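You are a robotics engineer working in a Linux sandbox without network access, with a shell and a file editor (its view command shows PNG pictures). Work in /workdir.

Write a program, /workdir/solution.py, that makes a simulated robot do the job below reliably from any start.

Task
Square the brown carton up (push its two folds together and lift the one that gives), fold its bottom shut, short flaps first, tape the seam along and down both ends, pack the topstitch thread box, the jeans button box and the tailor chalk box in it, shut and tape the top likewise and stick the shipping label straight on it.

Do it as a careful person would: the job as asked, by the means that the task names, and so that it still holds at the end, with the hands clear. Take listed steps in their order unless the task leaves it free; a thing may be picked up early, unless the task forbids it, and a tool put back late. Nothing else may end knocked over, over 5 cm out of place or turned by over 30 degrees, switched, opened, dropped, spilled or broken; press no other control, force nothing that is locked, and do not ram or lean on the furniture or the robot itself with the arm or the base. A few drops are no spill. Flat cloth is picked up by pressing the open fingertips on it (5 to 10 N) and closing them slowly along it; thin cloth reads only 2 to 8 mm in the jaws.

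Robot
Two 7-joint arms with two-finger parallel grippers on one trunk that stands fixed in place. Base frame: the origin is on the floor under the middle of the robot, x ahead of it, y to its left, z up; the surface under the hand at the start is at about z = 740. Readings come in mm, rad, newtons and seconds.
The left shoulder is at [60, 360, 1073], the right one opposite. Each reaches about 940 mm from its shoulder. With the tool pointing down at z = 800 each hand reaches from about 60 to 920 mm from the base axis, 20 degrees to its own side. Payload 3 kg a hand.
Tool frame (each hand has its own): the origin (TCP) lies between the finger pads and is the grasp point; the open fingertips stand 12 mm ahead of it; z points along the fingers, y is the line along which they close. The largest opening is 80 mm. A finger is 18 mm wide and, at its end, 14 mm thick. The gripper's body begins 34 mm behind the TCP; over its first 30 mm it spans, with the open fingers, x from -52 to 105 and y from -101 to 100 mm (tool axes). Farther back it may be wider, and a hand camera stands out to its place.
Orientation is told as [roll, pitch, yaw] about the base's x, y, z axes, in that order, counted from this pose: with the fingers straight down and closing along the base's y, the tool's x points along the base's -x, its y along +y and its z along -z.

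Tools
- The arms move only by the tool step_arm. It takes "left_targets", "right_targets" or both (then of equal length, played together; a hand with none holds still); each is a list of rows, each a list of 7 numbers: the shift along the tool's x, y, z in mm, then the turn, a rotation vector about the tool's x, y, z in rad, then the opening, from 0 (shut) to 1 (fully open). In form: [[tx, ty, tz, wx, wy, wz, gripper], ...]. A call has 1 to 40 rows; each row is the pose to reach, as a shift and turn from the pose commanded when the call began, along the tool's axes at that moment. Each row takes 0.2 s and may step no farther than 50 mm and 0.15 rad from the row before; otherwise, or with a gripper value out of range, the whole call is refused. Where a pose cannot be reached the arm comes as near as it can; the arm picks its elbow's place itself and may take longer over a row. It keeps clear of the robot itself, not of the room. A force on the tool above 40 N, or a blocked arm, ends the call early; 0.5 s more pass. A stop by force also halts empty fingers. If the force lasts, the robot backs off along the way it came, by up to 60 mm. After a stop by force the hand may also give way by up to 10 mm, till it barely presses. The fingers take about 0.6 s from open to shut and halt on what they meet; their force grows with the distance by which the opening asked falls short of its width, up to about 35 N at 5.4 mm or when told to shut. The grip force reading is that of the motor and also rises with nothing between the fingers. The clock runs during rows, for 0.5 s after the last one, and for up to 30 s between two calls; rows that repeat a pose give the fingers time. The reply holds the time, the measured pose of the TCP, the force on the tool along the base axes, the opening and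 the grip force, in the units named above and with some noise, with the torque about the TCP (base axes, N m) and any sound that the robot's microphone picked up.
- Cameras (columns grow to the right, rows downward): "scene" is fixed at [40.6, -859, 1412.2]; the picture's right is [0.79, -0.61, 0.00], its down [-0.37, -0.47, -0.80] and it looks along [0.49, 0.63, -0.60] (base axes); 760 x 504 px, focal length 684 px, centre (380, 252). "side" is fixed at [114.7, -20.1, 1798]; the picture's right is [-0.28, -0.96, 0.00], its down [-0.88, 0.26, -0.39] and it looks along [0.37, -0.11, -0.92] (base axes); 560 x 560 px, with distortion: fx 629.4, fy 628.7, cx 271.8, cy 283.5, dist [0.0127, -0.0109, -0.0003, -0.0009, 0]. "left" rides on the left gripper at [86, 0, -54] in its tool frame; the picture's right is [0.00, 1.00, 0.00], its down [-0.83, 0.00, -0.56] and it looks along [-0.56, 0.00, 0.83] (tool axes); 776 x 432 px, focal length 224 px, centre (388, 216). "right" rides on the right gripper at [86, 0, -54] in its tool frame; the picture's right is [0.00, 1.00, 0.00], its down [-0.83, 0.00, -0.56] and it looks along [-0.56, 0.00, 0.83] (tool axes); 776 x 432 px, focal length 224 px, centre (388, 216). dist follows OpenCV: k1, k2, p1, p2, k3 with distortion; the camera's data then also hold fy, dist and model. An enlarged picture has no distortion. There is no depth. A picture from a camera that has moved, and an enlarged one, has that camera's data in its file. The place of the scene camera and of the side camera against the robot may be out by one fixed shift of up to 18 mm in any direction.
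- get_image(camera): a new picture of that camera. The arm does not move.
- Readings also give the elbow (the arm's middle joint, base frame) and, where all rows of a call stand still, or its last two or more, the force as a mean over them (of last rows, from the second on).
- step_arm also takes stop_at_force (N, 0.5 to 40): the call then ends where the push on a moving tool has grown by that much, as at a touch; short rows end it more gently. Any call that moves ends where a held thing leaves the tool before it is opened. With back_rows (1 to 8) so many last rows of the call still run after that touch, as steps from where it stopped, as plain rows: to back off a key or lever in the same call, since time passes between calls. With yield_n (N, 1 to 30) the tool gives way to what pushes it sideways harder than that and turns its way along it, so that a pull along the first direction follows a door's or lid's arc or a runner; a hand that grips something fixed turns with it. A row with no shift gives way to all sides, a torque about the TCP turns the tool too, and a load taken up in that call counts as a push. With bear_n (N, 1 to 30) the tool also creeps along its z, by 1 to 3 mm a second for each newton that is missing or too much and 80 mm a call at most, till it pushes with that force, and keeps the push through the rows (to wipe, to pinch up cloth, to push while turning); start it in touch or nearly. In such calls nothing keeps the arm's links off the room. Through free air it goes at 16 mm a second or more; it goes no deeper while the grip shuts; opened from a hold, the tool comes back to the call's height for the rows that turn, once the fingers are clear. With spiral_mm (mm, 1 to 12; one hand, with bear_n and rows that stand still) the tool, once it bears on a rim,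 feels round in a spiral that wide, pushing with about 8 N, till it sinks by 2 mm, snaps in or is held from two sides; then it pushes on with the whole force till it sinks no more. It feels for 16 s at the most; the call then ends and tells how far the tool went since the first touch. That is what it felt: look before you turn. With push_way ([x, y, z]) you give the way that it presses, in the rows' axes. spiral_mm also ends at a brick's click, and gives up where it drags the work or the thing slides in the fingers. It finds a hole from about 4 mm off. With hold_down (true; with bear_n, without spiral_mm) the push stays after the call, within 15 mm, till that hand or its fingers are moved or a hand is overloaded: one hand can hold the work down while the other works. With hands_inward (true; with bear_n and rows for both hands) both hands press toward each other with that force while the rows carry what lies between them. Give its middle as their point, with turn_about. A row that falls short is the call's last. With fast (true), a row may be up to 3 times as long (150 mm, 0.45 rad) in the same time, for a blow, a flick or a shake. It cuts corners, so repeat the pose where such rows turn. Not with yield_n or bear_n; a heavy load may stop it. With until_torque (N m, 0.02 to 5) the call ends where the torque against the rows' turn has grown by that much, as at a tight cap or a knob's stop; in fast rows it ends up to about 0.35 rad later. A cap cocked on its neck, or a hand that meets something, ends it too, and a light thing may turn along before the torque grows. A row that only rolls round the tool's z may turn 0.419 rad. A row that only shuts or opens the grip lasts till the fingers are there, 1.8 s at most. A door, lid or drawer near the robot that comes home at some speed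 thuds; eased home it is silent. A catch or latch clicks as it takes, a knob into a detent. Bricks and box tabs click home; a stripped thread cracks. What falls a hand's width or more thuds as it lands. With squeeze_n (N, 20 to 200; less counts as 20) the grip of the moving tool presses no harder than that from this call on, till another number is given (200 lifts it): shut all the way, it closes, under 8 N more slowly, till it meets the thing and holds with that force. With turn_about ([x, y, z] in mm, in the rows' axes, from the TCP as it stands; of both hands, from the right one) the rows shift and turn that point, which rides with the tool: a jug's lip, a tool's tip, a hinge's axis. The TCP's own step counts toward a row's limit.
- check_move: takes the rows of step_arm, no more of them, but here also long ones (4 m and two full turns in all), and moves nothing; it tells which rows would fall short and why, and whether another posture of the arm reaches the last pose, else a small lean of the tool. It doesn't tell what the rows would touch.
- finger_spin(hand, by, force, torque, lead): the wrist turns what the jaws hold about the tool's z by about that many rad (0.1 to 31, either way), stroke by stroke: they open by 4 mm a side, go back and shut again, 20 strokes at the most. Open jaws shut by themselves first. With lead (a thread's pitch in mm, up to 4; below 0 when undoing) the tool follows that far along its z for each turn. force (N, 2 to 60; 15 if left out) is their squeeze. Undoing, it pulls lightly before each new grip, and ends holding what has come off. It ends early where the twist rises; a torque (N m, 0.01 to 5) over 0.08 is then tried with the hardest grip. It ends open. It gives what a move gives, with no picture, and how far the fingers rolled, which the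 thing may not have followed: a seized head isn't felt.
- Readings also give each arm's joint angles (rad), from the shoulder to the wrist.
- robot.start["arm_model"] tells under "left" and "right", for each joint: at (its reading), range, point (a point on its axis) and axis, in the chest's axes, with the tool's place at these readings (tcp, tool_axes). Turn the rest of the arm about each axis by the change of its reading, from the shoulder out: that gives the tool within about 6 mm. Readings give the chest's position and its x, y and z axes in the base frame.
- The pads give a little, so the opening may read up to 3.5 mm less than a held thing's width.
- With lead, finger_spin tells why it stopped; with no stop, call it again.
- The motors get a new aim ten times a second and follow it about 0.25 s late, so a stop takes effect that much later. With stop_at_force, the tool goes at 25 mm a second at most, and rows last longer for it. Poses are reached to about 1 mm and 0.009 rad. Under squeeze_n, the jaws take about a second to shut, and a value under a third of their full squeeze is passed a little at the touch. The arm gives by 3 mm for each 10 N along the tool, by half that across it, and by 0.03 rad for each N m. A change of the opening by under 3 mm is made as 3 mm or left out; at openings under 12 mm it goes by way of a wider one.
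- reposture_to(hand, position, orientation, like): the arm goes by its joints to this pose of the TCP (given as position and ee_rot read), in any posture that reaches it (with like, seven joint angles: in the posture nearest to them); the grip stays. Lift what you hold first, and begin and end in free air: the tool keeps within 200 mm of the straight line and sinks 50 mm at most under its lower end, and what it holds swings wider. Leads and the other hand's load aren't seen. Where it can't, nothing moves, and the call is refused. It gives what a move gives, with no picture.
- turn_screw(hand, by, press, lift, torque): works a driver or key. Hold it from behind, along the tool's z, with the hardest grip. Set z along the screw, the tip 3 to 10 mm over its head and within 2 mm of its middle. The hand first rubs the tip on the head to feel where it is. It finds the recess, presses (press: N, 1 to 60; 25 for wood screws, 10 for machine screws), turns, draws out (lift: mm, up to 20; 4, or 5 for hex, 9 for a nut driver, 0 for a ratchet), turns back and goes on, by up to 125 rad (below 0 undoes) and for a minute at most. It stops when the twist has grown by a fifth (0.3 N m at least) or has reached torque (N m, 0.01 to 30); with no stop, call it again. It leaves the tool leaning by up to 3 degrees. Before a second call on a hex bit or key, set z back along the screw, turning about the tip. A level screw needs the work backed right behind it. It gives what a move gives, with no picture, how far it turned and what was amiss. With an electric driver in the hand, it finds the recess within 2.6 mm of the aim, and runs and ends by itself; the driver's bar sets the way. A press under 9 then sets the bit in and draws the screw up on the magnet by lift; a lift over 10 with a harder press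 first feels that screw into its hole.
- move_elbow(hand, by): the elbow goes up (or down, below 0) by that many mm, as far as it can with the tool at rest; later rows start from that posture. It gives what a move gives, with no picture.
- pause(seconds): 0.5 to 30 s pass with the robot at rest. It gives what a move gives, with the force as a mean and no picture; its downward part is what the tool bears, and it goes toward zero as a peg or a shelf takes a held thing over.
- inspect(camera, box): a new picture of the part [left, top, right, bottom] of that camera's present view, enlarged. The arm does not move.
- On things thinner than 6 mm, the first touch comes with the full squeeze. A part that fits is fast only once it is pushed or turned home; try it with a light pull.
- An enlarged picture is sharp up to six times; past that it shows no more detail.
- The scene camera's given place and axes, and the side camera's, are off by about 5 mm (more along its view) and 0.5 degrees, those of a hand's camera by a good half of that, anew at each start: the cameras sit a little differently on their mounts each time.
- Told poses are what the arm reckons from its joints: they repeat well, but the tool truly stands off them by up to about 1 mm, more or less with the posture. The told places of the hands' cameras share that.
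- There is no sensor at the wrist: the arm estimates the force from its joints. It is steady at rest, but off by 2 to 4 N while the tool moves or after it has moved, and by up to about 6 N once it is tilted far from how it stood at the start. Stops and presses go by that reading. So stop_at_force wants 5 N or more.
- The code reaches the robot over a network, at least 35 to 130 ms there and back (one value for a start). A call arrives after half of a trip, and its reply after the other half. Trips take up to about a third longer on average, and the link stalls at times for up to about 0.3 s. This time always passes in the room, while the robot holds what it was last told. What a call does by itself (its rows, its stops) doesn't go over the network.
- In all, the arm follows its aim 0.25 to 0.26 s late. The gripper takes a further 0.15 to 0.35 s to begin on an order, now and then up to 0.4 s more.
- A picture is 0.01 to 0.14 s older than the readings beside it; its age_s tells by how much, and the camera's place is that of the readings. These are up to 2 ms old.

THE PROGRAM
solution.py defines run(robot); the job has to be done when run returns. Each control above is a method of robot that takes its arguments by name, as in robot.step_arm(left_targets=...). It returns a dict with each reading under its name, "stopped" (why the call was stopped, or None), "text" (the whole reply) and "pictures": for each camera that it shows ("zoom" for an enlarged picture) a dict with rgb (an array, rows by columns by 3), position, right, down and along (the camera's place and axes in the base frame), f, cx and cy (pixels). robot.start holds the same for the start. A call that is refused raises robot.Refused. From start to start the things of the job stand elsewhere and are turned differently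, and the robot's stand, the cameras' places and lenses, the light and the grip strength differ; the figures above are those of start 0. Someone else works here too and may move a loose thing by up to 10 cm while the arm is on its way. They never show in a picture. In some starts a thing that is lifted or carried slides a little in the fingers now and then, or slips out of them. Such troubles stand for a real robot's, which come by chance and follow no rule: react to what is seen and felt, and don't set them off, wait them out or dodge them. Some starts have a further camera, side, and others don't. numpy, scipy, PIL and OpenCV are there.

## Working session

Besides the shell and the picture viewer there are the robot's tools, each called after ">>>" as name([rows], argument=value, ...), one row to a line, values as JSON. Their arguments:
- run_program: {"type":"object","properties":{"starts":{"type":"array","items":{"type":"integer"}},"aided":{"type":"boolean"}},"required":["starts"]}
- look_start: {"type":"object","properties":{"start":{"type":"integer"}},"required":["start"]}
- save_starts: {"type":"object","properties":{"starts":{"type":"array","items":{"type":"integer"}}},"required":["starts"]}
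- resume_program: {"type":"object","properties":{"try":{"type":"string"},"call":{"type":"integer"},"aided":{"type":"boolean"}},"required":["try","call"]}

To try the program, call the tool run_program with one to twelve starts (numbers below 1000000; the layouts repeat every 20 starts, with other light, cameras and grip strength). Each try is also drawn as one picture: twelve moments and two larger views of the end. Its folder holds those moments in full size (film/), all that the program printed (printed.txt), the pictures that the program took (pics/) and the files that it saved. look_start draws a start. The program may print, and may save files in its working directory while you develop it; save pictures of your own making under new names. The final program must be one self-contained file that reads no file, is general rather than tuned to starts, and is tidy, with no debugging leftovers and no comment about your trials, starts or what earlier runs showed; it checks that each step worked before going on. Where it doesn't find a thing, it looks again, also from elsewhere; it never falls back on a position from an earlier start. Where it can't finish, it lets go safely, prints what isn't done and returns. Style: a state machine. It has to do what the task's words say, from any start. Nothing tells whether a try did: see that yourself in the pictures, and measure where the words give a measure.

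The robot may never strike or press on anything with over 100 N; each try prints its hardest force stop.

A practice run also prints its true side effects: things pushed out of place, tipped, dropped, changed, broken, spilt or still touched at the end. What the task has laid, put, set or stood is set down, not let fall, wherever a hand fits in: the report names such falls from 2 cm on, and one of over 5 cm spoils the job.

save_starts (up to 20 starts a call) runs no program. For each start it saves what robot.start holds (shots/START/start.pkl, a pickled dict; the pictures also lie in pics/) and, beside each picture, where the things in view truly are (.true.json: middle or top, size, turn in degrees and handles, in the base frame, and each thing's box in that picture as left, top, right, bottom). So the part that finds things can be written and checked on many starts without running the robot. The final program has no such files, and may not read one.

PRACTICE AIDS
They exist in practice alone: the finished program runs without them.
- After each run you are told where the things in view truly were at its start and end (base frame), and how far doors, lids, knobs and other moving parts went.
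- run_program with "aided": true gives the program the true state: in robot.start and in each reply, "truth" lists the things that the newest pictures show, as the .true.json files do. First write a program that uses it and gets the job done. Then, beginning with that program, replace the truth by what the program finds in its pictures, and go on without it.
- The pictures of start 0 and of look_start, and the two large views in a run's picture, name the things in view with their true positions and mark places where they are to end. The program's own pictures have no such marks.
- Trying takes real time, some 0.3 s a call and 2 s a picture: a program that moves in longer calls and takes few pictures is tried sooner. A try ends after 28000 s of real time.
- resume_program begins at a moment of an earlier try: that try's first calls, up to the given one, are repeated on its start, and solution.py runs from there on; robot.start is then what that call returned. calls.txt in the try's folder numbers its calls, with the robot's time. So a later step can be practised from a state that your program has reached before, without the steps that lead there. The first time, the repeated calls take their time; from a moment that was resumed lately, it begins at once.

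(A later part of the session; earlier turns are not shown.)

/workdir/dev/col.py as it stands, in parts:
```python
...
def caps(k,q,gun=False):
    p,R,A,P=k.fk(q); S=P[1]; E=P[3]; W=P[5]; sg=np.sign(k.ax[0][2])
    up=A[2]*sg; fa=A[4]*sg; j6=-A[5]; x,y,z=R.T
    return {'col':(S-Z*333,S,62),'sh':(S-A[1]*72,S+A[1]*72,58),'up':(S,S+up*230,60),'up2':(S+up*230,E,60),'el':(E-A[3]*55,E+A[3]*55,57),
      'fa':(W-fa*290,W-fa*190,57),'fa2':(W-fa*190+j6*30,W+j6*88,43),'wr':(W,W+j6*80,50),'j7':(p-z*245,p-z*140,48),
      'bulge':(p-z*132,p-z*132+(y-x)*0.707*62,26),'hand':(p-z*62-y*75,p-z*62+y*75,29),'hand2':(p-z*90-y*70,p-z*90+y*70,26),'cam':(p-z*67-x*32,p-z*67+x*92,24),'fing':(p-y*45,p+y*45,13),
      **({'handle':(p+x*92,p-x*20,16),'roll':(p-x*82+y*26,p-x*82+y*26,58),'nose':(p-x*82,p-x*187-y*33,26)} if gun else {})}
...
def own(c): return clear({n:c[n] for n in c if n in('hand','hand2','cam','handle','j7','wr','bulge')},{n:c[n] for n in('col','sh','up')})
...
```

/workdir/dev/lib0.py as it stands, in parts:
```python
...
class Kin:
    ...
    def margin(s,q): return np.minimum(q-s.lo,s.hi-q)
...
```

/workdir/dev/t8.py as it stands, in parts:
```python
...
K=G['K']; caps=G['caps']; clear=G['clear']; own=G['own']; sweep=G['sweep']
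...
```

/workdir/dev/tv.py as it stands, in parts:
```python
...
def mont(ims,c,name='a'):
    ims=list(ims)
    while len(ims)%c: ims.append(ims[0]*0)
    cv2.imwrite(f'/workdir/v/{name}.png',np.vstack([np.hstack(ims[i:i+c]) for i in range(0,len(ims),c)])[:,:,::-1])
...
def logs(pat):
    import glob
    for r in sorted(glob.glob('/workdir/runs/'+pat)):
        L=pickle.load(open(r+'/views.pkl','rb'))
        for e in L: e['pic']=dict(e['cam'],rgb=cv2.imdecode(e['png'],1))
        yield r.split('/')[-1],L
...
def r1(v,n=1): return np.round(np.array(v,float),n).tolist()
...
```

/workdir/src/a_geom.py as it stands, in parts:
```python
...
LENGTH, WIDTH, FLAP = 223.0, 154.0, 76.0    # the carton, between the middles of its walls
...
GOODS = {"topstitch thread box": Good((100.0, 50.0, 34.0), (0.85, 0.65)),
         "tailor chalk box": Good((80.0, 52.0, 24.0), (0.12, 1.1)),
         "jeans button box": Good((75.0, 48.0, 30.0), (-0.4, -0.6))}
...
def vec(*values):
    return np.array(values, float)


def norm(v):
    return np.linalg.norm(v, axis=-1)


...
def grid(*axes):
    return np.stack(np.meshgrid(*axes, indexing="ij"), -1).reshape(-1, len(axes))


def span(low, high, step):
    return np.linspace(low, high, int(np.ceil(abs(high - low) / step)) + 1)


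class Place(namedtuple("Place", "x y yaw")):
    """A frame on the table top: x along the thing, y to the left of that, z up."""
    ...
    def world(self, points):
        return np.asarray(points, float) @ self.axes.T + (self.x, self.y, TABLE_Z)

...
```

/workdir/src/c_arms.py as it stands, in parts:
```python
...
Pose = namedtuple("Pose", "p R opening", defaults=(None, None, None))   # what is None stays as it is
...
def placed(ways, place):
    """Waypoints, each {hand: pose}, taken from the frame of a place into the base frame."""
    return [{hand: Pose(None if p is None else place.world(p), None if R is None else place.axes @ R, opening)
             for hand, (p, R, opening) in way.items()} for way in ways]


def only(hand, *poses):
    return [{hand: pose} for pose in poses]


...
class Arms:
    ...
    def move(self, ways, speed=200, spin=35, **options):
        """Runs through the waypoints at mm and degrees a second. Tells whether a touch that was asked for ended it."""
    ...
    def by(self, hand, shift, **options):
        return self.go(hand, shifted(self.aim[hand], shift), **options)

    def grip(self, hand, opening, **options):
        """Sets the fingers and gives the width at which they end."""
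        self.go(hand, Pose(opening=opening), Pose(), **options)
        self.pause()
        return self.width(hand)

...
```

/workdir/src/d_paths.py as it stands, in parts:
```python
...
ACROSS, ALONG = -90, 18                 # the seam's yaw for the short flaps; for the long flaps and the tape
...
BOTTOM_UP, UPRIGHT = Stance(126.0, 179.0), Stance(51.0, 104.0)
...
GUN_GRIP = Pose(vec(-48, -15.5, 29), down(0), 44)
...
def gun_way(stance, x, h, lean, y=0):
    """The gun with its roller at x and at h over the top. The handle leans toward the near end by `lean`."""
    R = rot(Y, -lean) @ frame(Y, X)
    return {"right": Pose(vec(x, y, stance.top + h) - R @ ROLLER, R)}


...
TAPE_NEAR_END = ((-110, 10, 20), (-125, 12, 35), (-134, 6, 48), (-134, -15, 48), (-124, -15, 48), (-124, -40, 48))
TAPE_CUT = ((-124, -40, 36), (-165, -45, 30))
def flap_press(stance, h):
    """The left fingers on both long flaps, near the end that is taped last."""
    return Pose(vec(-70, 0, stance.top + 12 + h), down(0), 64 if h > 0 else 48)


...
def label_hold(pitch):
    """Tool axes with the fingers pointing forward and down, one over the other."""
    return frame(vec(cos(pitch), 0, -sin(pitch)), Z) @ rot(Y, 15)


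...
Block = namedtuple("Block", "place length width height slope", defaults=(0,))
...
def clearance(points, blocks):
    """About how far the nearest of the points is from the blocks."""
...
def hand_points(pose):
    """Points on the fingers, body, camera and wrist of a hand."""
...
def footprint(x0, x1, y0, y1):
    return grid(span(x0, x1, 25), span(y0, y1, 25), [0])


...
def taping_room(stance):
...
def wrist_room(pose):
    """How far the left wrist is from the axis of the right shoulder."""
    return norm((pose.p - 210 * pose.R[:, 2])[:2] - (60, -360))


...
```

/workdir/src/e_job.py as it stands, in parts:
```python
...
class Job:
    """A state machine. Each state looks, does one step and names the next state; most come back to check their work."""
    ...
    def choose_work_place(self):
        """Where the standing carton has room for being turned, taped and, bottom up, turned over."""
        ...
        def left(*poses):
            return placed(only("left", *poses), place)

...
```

```bash
cd /workdir; dev/mont -c 2 -w 680 side2 left2 film/11*; cat > dev/t10.py <<'E'
import pickle
G={}; exec(open('/workdir/dev/col.py').read(),G)
Q=pickle.load(open('/workdir/runs/063_start7/q.pkl','rb'))
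import numpy as np
for q in Q:
    c={h:G['caps'](G['K'][h],np.array(q[h]),h=='right') for h in q}
    print(G['clear'](c['left'],c['right']),G['own'](c['right']),np.round(c['right']['handle'][0]),np.round(c['right']['sh'][0]),np.round(c['right']['sh'][1]), G['clear']({'h':c['right']['handle']},{k:c['right'][k] for k in ('sh','up','col')}))
E
python3 dev/t10.py
```

```text
/workdir/runs/063_start7 3
(43, 'hand', 'roll') (114, 'hand', 'sh') [ 294. -330. 1129.] [   8. -410. 1073.] [ 112. -310. 1073.] (118, 'h', 'sh')
(59, 'hand', 'roll') (41, 'handle', 'sh') [ 216. -357. 1101.] [   6. -408. 1073.] [ 114. -312. 1073.] (41, 'h', 'sh')
(75, 'hand', 'roll') (5, 'handle', 'sh') [ 160. -378. 1060.] [   5. -406. 1073.] [ 115. -314. 1073.] (5, 'h', 'sh')
(69, 'hand', 'roll') (10, 'handle', 'sh') [ 159. -377. 1039.] [   5. -406. 1073.] [ 115. -314. 1073.] (10, 'h', 'sh')
```

View /workdir/v/a.png

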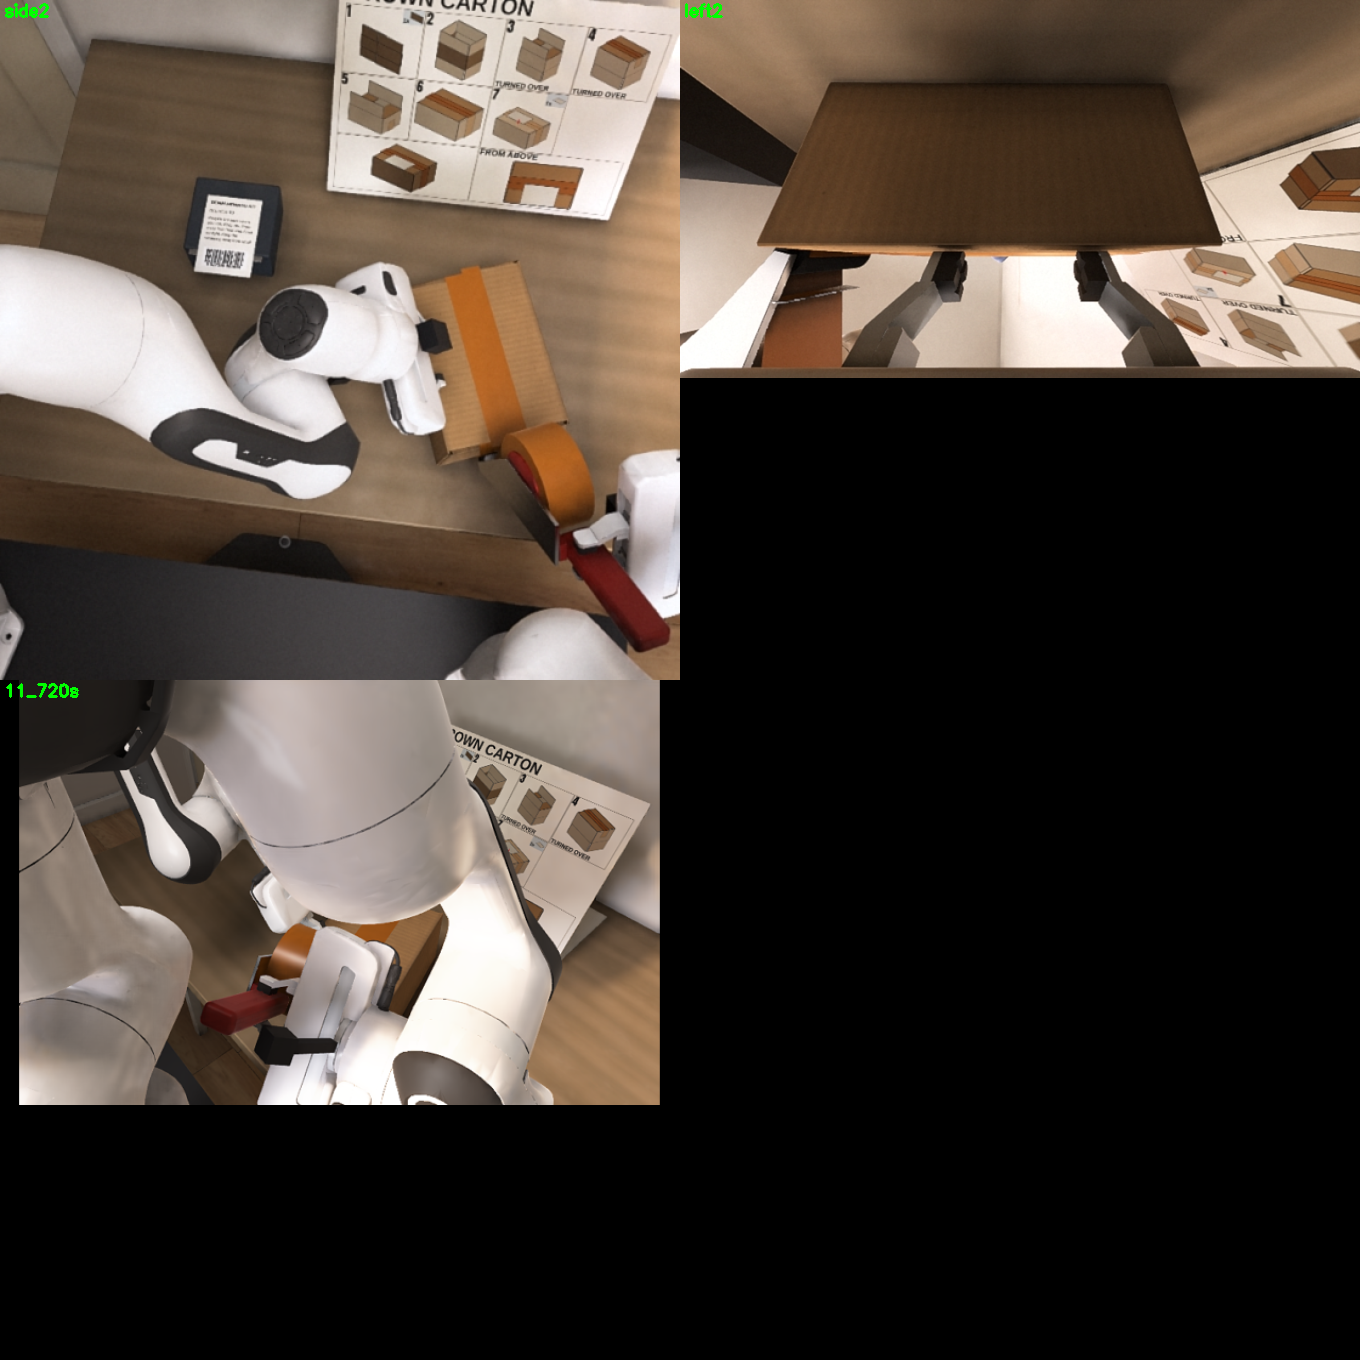

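```bash
cd /workdir; cat > dev/t11.py <<'E'
exec(open('/workdir/dev/t8.py').read().split('for W in')[0])
Q=pickle.load(open('/workdir/runs/063_start7/q.pkl','rb'))
for st in (UPRIGHT,BOTTOM_UP):
 for yaw in (9,18,27,36,45):
  for y in (-330,-300,-270,-240,-210):
    row=[]
    for x in (430,460,490):
        W=Place(x,y,yaw); q=np.array(Q[0]['right']); c=[]; m=9; ok=True
        for t in TAPE_NEAR_END+TAPE_CUT+((-165,40,30),):
            p=placed([gun_way(st,*t)],W)[0]['right']; q,o=K['right'].ik(p.p,p.R,q,100); ok&=o
            k=caps(K['right'],q,True); c.append(own(k)[0]); m=min(m,K['right'].margin(q).min())
            if t==TAPE_NEAR_END[2]: e=p.p+p.R@vec(104,0,0)
        row.append('%4d m%.2f%s (%d,%d)'%(min(c),m,'' if ok else 'X',e[0],e[1]))
    print(yaw,y,' | '.join(row))
 if st==UPRIGHT: print()
E
python3 dev/t11.py | awk 'NR<=26 || ($1==18)'; python3 - <<'E'
import pickle
L=pickle.load(open('/workdir/data/lay.pkl','rb')); print(type(L), L[0] if isinstance(L,list) else list(L.items())[0])
E
cat dev/t7.py
```

```text
9 -330  -27 m0.14 (106,-381) |   -9 m0.19 (136,-381) |   10 m0.24 (166,-381)
9 -300  -62 m0.07 (106,-351) |  -31 m0.11 (136,-351) |   -6 m0.17 (166,-351)
9 -270  -56 m0.02 (106,-321) |  -43 m0.06 (136,-321) |  -13 m0.11 (166,-321)
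9 -240  -64 m0.00 (106,-291) |  -56 m0.02 (136,-291) |  -12 m0.06 (166,-291)
9 -210  -49 m0.00X (106,-261) |  -41 m0.00X (136,-261) |  -20 m0.02 (166,-261)
18 -330   18 m0.30 (118,-431) |   38 m0.35 (148,-431) |   55 m0.41 (178,-431)
18 -300   -3 m0.22 (118,-401) |   15 m0.28 (148,-401) |   34 m0.34 (178,-401)
18 -270  -26 m0.15 (118,-371) |   -6 m0.21 (148,-371) |   16 m0.28 (178,-371)
18 -240  -57 m0.09 (118,-341) |  -23 m0.15 (148,-341) |    5 m0.22 (178,-341)
18 -210  -50 m0.05 (118,-311) |  -34 m0.10 (148,-311) |    2 m0.17 (178,-311)
27 -330   65 m0.46 (137,-478) |   85 m0.52 (167,-478) |  104 m0.58 (197,-478)
27 -300   43 m0.38 (137,-448) |   63 m0.45 (167,-448) |   82 m0.51 (197,-448)
27 -270   23 m0.31 (137,-418) |   42 m0.38 (167,-418) |   61 m0.45 (197,-418)
27 -240    1 m0.25 (137,-388) |   21 m0.32 (167,-388) |   43 m0.39 (197,-388)
27 -210  -19 m0.19 (137,-358) |    4 m0.26 (167,-358) |   30 m0.34 (197,-358)
36 -330  115 m0.61 (164,-522) |  134 m0.68 (194,-522) |  152 m0.76 (224,-522)
36 -300   92 m0.54 (164,-492) |  113 m0.61 (194,-492) |  131 m0.69 (224,-492)
36 -270   71 m0.47 (164,-462) |   91 m0.55 (194,-462) |  110 m0.62 (224,-462)
36 -240   51 m0.41 (164,-432) |   70 m0.49 (194,-432) |   90 m0.56 (224,-432)
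36 -210   30 m0.35 (164,-402) |   51 m0.43 (194,-402) |   74 m0.51 (224,-402)
45 -330  152 m0.76 (198,-561) |  168 m0.79 (228,-561) |  183 m0.78 (258,-561)
45 -300  137 m0.69 (198,-531) |  156 m0.77 (228,-531) |  174 m0.81 (258,-531)
45 -270  120 m0.63 (198,-501) |  140 m0.71 (228,-501) |  159 m0.80 (258,-501)
45 -240  101 m0.57 (198,-471) |  120 m0.65 (228,-471) |  140 m0.74 (258,-471)
45 -210   80 m0.52 (198,-441) |  100 m0.60 (228,-441) |  122 m0.69 (258,-441)

18 -330   24 m0.31 (118,-431) |   44 m0.37 (148,-431) |   62 m0.42 (178,-431)
18 -300    3 m0.24 (118,-401) |   22 m0.29 (148,-401) |   42 m0.35 (178,-401)
18 -270  -18 m0.17 (118,-371) |    2 m0.22 (148,-371) |   26 m0.29 (178,-371)
18 -240  -52 m0.13 (118,-341) |  -21 m0.17 (148,-341) |   15 m0.23 (178,-341)
18 -210  -48 m0.08 (118,-311) |  -21 m0.13 (148,-311) |   13 m0.17 (178,-311)
<class 'dict'> (20, {'table': (264.0, np.float64(-886.0), 0), 'leaflet': (np.int64(760), np.int64(-384), 4), 'gun': (522.0, -563.0, 0.0), 'label': (582.0, -14.0, -2.0), 'flat': (402.0, -168.0, -87.0), 'topstitch thread box': (355.0, 170.0, 100.0), 'tailor chalk box': (446.0, 3.0, 171.0), 'jeans button box': (499.0, 115.0, -80.0)})
exec(open('/workdir/dev/tv.py').read())
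for f in ('c_arms','d_paths'): exec(open(f'/workdir/src/{f}.py').read())
LAY={s:{k:Place(*v) for k,v in l.items()} for s,l in pickle.load(open('data/lay.pkl','rb')).items()}
A,B=squaring_room(),standing_room(); print(len(A),len(B))
for s,l in LAY.items():
    t0=time.time(); tb=l['table']; bl=[b for n,p in l.items() if n!='gun' for b in blocks_of(n,p)]; gb=blocks_of('gun',l['gun'])
    Ws=[Place(x,y,ALONG) for x,y in grid(span(420,620,10),span(-350,-190,10)) if x>tb.x+125]
    W,rw=roomiest(Ws,B,bl,lambda p:0.08*p.distance(Place(490,-272,0)))
    Ps=[Place(x,y,a) for x,y,a in grid(span(400,620,10),span(-290,-100,10),span(-110,-70,10)) if min(Place(x,y,a).world([(-110,-50,0),(260,-50,0)])[:,0])>tb.x+25]
    P,rp=roomiest(Ps,A,bl,lambda p:0.06*p.distance(Place(485,-190,0))+0.15*abs(p.yaw+90))
    print(s,np.array(tb)[:2],'W',np.array(W)[:2],'%.0f gun %.0f'%(rw,clearance(W.world(B),gb)),'P0',np.array(P),'%.0f gun %.0f'%(rp,clearance(P.world(A),gb)),'now',np.array(l['flat']),'%.0f'%clearance(l['flat'].world(A),bl),'%.1fs'%(time.time()-t0))
```

```bash
cd /workdir; dev/sub <<'E'
@@ d_paths
<<<<
RIGHT_SHOULDER = Block(Place(60, -360, 0), 116, 260, 390)
====
>>>>
<<<<
    guns = [gun_way(stance, *TAPE_START), gun_way(stance, *TAPE_START, y=-100), gun_way(stance, *TAPE_NEAR_END[2]),
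            gun_way(stance, *TAPE_CUT[-1])]
====
    guns = [gun_way(stance, *stop) for stop in (*TAPE_APPROACH, TAPE_NEAR_END[2], TAPE_CUT[-1])]
>>>>
<<<<
TAPE_START = (135, -42, -10)
====
TAPE_APPROACH = ((90, 60, -10, -170), (135, 50, -10, -60), (137, 30, -10), (135, -42, -10))
>>>>
<<<<
def roomiest(
====
def clear_of_shoulder(place, stance):
    """Whether the gun's handle, and the wrist of the hand that lays the label, pass the right shoulder."""
    gun = placed([gun_way(stance, *TAPE_NEAR_END[2])], place)[0]["right"]
    label = placed(only("left", LABEL_RETREAT[-1]), place)[0]["left"]
    return norm((gun.p + 104 * gun.R[:, 0])[:2] - (90, -325)) > 98 and (stance == BOTTOM_UP or wrist_room(label) > 212)


def roomiest(
>>>>
<<<<
LABEL_MIDDLE = vec(0, 34, UPRIGHT.top)
====
LABEL_MIDDLE = vec(0, 34, UPRIGHT.top)
LABEL_LAYING = [Pose(LABEL_MIDDLE + (x, 0, h), label_hold(46)) for x, h in ((-1, 140), (-1, 93), (-19, 72), (-34, 48), (-39, 30))]
LABEL_RETREAT = [Pose(LABEL_MIDDLE + (x, 0, h), label_hold(46)) for x, h in ((-54, 34), (-74, 45))]
>>>>
@@ e_job
<<<<
        yaws = [ALONG] if self.stance == BOTTOM_UP else [ALONG, ALONG + 9, ALONG + 18]
....
        blocks = self.blocks() + [RIGHT_SHOULDER]
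====
        yaws = [ALONG] if self.stance == BOTTOM_UP else [ALONG + 9, ALONG + 18]
        places = [place for place in map(Place._make, grid(span(430, 610, 10), span(-340, -210, 10), yaws))
                  if place.x > self.table.x + 125 and clear_of_shoulder(place, self.stance)]
>>>>
<<<<
        room = taping_room(self.stance)
        self.work_place, _ = roomiest(places, room, blocks,
====
        self.work_place, _ = roomiest(places, taping_room(self.stance), self.blocks(),
>>>>
<<<<
        arms.move(gun((90, 60, -10, -170)), speed=125, spin=23)
....
        arms.move(left(flap_press(stance, 110), flap_press(stance, 50)))
====
        arms.move(gun(TAPE_APPROACH[0]), speed=125, spin=23)
        arms.move(left(flap_press(stance, 110), flap_press(stance, 50)))
>>>>
<<<<
        arms.move(gun((140, 60, -10, -150), (140, 40, -10), TAPE_START), speed=100)
====
        arms.move(gun(*TAPE_APPROACH[1:]), speed=100)
>>>>
<<<<
        R = label_hold(46)
....
        self.arms.by("left", 80 * Z)
====
        self.arms.move(placed(only("left", LABEL_LAYING[0]), carton.place), speed=100, spin=17)
        self.arms.move(placed(only("left", *LABEL_LAYING[1:]), carton.place), speed=25)
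        self.arms.grip("left", 16)
        self.arms.move(placed(only("left", *LABEL_RETREAT), carton.place), speed=18)
        self.arms.by("left", carton.place.axes @ vec(20, 50, 80))
>>>>
E
cat > dev/t7.py <<'E'
exec(open('/workdir/dev/tv.py').read())
for f in ('c_arms','d_paths','e_job'): exec(open(f'/workdir/src/{f}.py').read())
LAY={s:{k:Place(*map(float,v)) for k,v in l.items()} for s,l in pickle.load(open('data/lay.pkl','rb')).items()}
print(wrist_room(placed(only('left',LABEL_RETREAT[-1]),Place(461,-273.5,19.2))[0]['left']))
for s,l in LAY.items():
    j=Job.__new__(Job); j.table=l['table']; j.things={k:v for k,v in l.items() if k not in('table','flat','gun')}; j.gun_home=l['gun']; out=[]
    for st in (BOTTOM_UP,UPRIGHT):
        j.stance=st
        if st==UPRIGHT: [j.things.pop(n) for n in GOODS]
        j.choose_work_place(); out+=[r1(j.work_place,0),round(clearance(j.work_place.world(taping_room(st)),j.blocks()))]
    print(s%20,*out,round(clearance(j.gun_home.world(np.vstack([footprint(-155, 155, -65, 65), hand_points(GUN_GRIP)])),[Block(j.work_place, LENGTH + 5, WIDTH + 5, UPRIGHT.top)])))
E
python3 dev/t7.py; cat > dev/c1.py <<'E'
exec(open('/workdir/dev/tv.py').read())
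ims=[]
for r,L in list(logs('061*'))+list(logs('062*')):
    print(r,[(e['n'],e['state'][:5],e['hand'][0]) for e in L], L[-1]['pic']['rgb'].shape, L[-2]['pic']['f'])
    for e in L:
        if e['n'] in (70,71,86,87,130,131,173,174,212,213,357,358): im=e['pic']['rgb']; ims.append(cv2.resize(im,(440,340),interpolation=cv2.INTER_AREA))
mont(ims,4)
E
python3 dev/c1.py
```

```text
204.76761731342646
0 [460.0, -310.0, 18.0] 23 [490.0, -270.0, 27.0] 55 79
1 [490.0, -270.0, 18.0] 29 [480.0, -270.0, 27.0] 24 100
2 [490.0, -270.0, 18.0] 28 [490.0, -270.0, 27.0] 64 100
3 [490.0, -270.0, 18.0] 56 [480.0, -270.0, 27.0] 76 16
4 [490.0, -270.0, 18.0] 32 [490.0, -270.0, 27.0] 39 100
5 [490.0, -270.0, 18.0] 36 [460.0, -270.0, 27.0] 25 100
6 [490.0, -270.0, 18.0] 41 [490.0, -270.0, 27.0] 22 28
7 [490.0, -270.0, 18.0] 29 [490.0, -270.0, 27.0] 22 79
8 [490.0, -270.0, 18.0] 32 [490.0, -270.0, 27.0] 30 81
9 [490.0, -270.0, 18.0] 26 [490.0, -270.0, 27.0] 100 100
10 [490.0, -270.0, 18.0] 71 [490.0, -270.0, 27.0] 85 46
11 [490.0, -270.0, 18.0] 57 [480.0, -270.0, 27.0] 28 20
12 [490.0, -270.0, 18.0] 32 [490.0, -270.0, 27.0] 47 57
13 [490.0, -270.0, 18.0] 29 [490.0, -270.0, 27.0] 74 100
14 [570.0, -270.0, 18.0] 37 [570.0, -270.0, 27.0] 100 90
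15 [490.0, -270.0, 18.0] 24 [490.0, -270.0, 27.0] 74 100
16 [490.0, -270.0, 18.0] 55 [490.0, -270.0, 27.0] 95 69
18 [430.0, -320.0, 18.0] 29 [460.0, -240.0, 27.0] -25 39
19 [490.0, -270.0, 18.0] 32 [490.0, -270.0, 27.0] 29 100
061_start7 [(50, 'squar', 'l'), (51, 'squar', 'r'), (71, 'squar', 'l'), (72, 'squar', 'r'), (86, 'short', 'l'), (87, 'short', 'r'), (96, 'short', 'l'), (97, 'short', 'r')] (432, 776, 3) 348.9
062_start7 [(102, 'long_', 'l'), (103, 'long_', 'r'), (120, 'long_', 'l'), (121, 'long_', 'r'), (130, 'long_', 'l'), (131, 'long_', 'r'), (133, 'tape', 'r'), (173, 'tape', 'l'), (174, 'tape', 'r'), (190, 'flare', 'l'), (191, 'flare', 'r'), (201, 'flare', 'l'), (202, 'flare', 'r'), (218, 'pack', 'l'), (219, 'pack', 'r'), (222, 'pack', 'l'), (239, 'pack', 'l'), (240, 'pack', 'r'), (243, 'pack', 'l'), (259, 'pack', 'l'), (260, 'pack', 'r'), (263, 'pack', 'l'), (279, 'short', 'l'), (280, 'short', 'r'), (289, 'short', 'l'), (290, 'short', 'r'), (305, 'long_', 'l'), (306, 'long_', 'r'), (315, 'long_', 'l'), (316, 'long_', 'r'), (318, 'tape', 'r'), (358, 'tape', 'l'), (359, 'tape', 'r'), (362, 'label', 'l')] (432, 776, 3) 376.0
```

View /workdir/v/a.png

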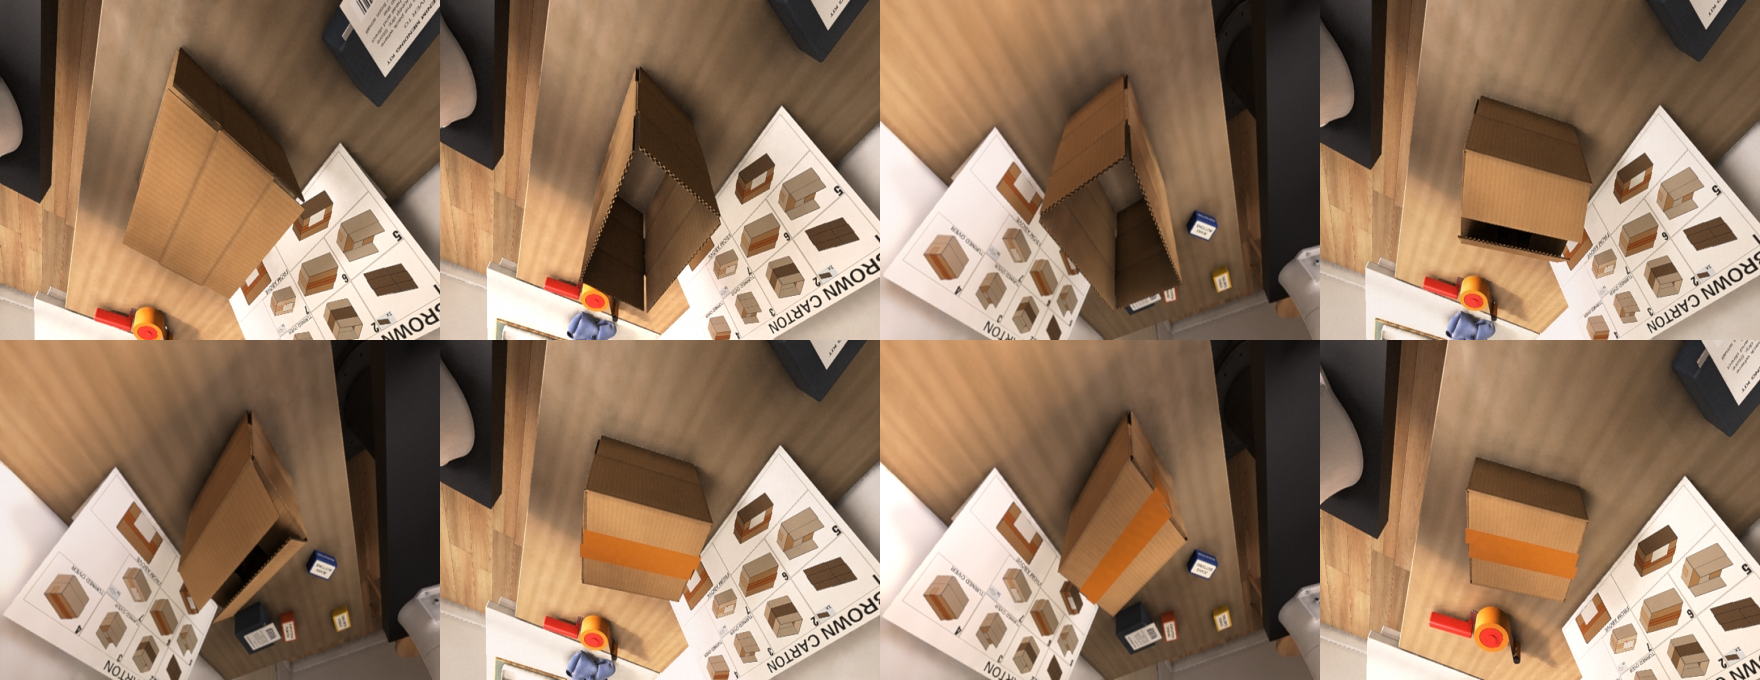

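```bash
cd /workdir; ls; wc -l src/*
```

```text
__pycache__
data
dev
pics
runs
shots
solution.py
src
start0
v
  116 src/a_geom.py
  344 src/b_vision.py
  169 src/c_arms.py
  245 src/d_paths.py
  639 src/e_job.py
  108 src/z_dev.py
 1621 total
```

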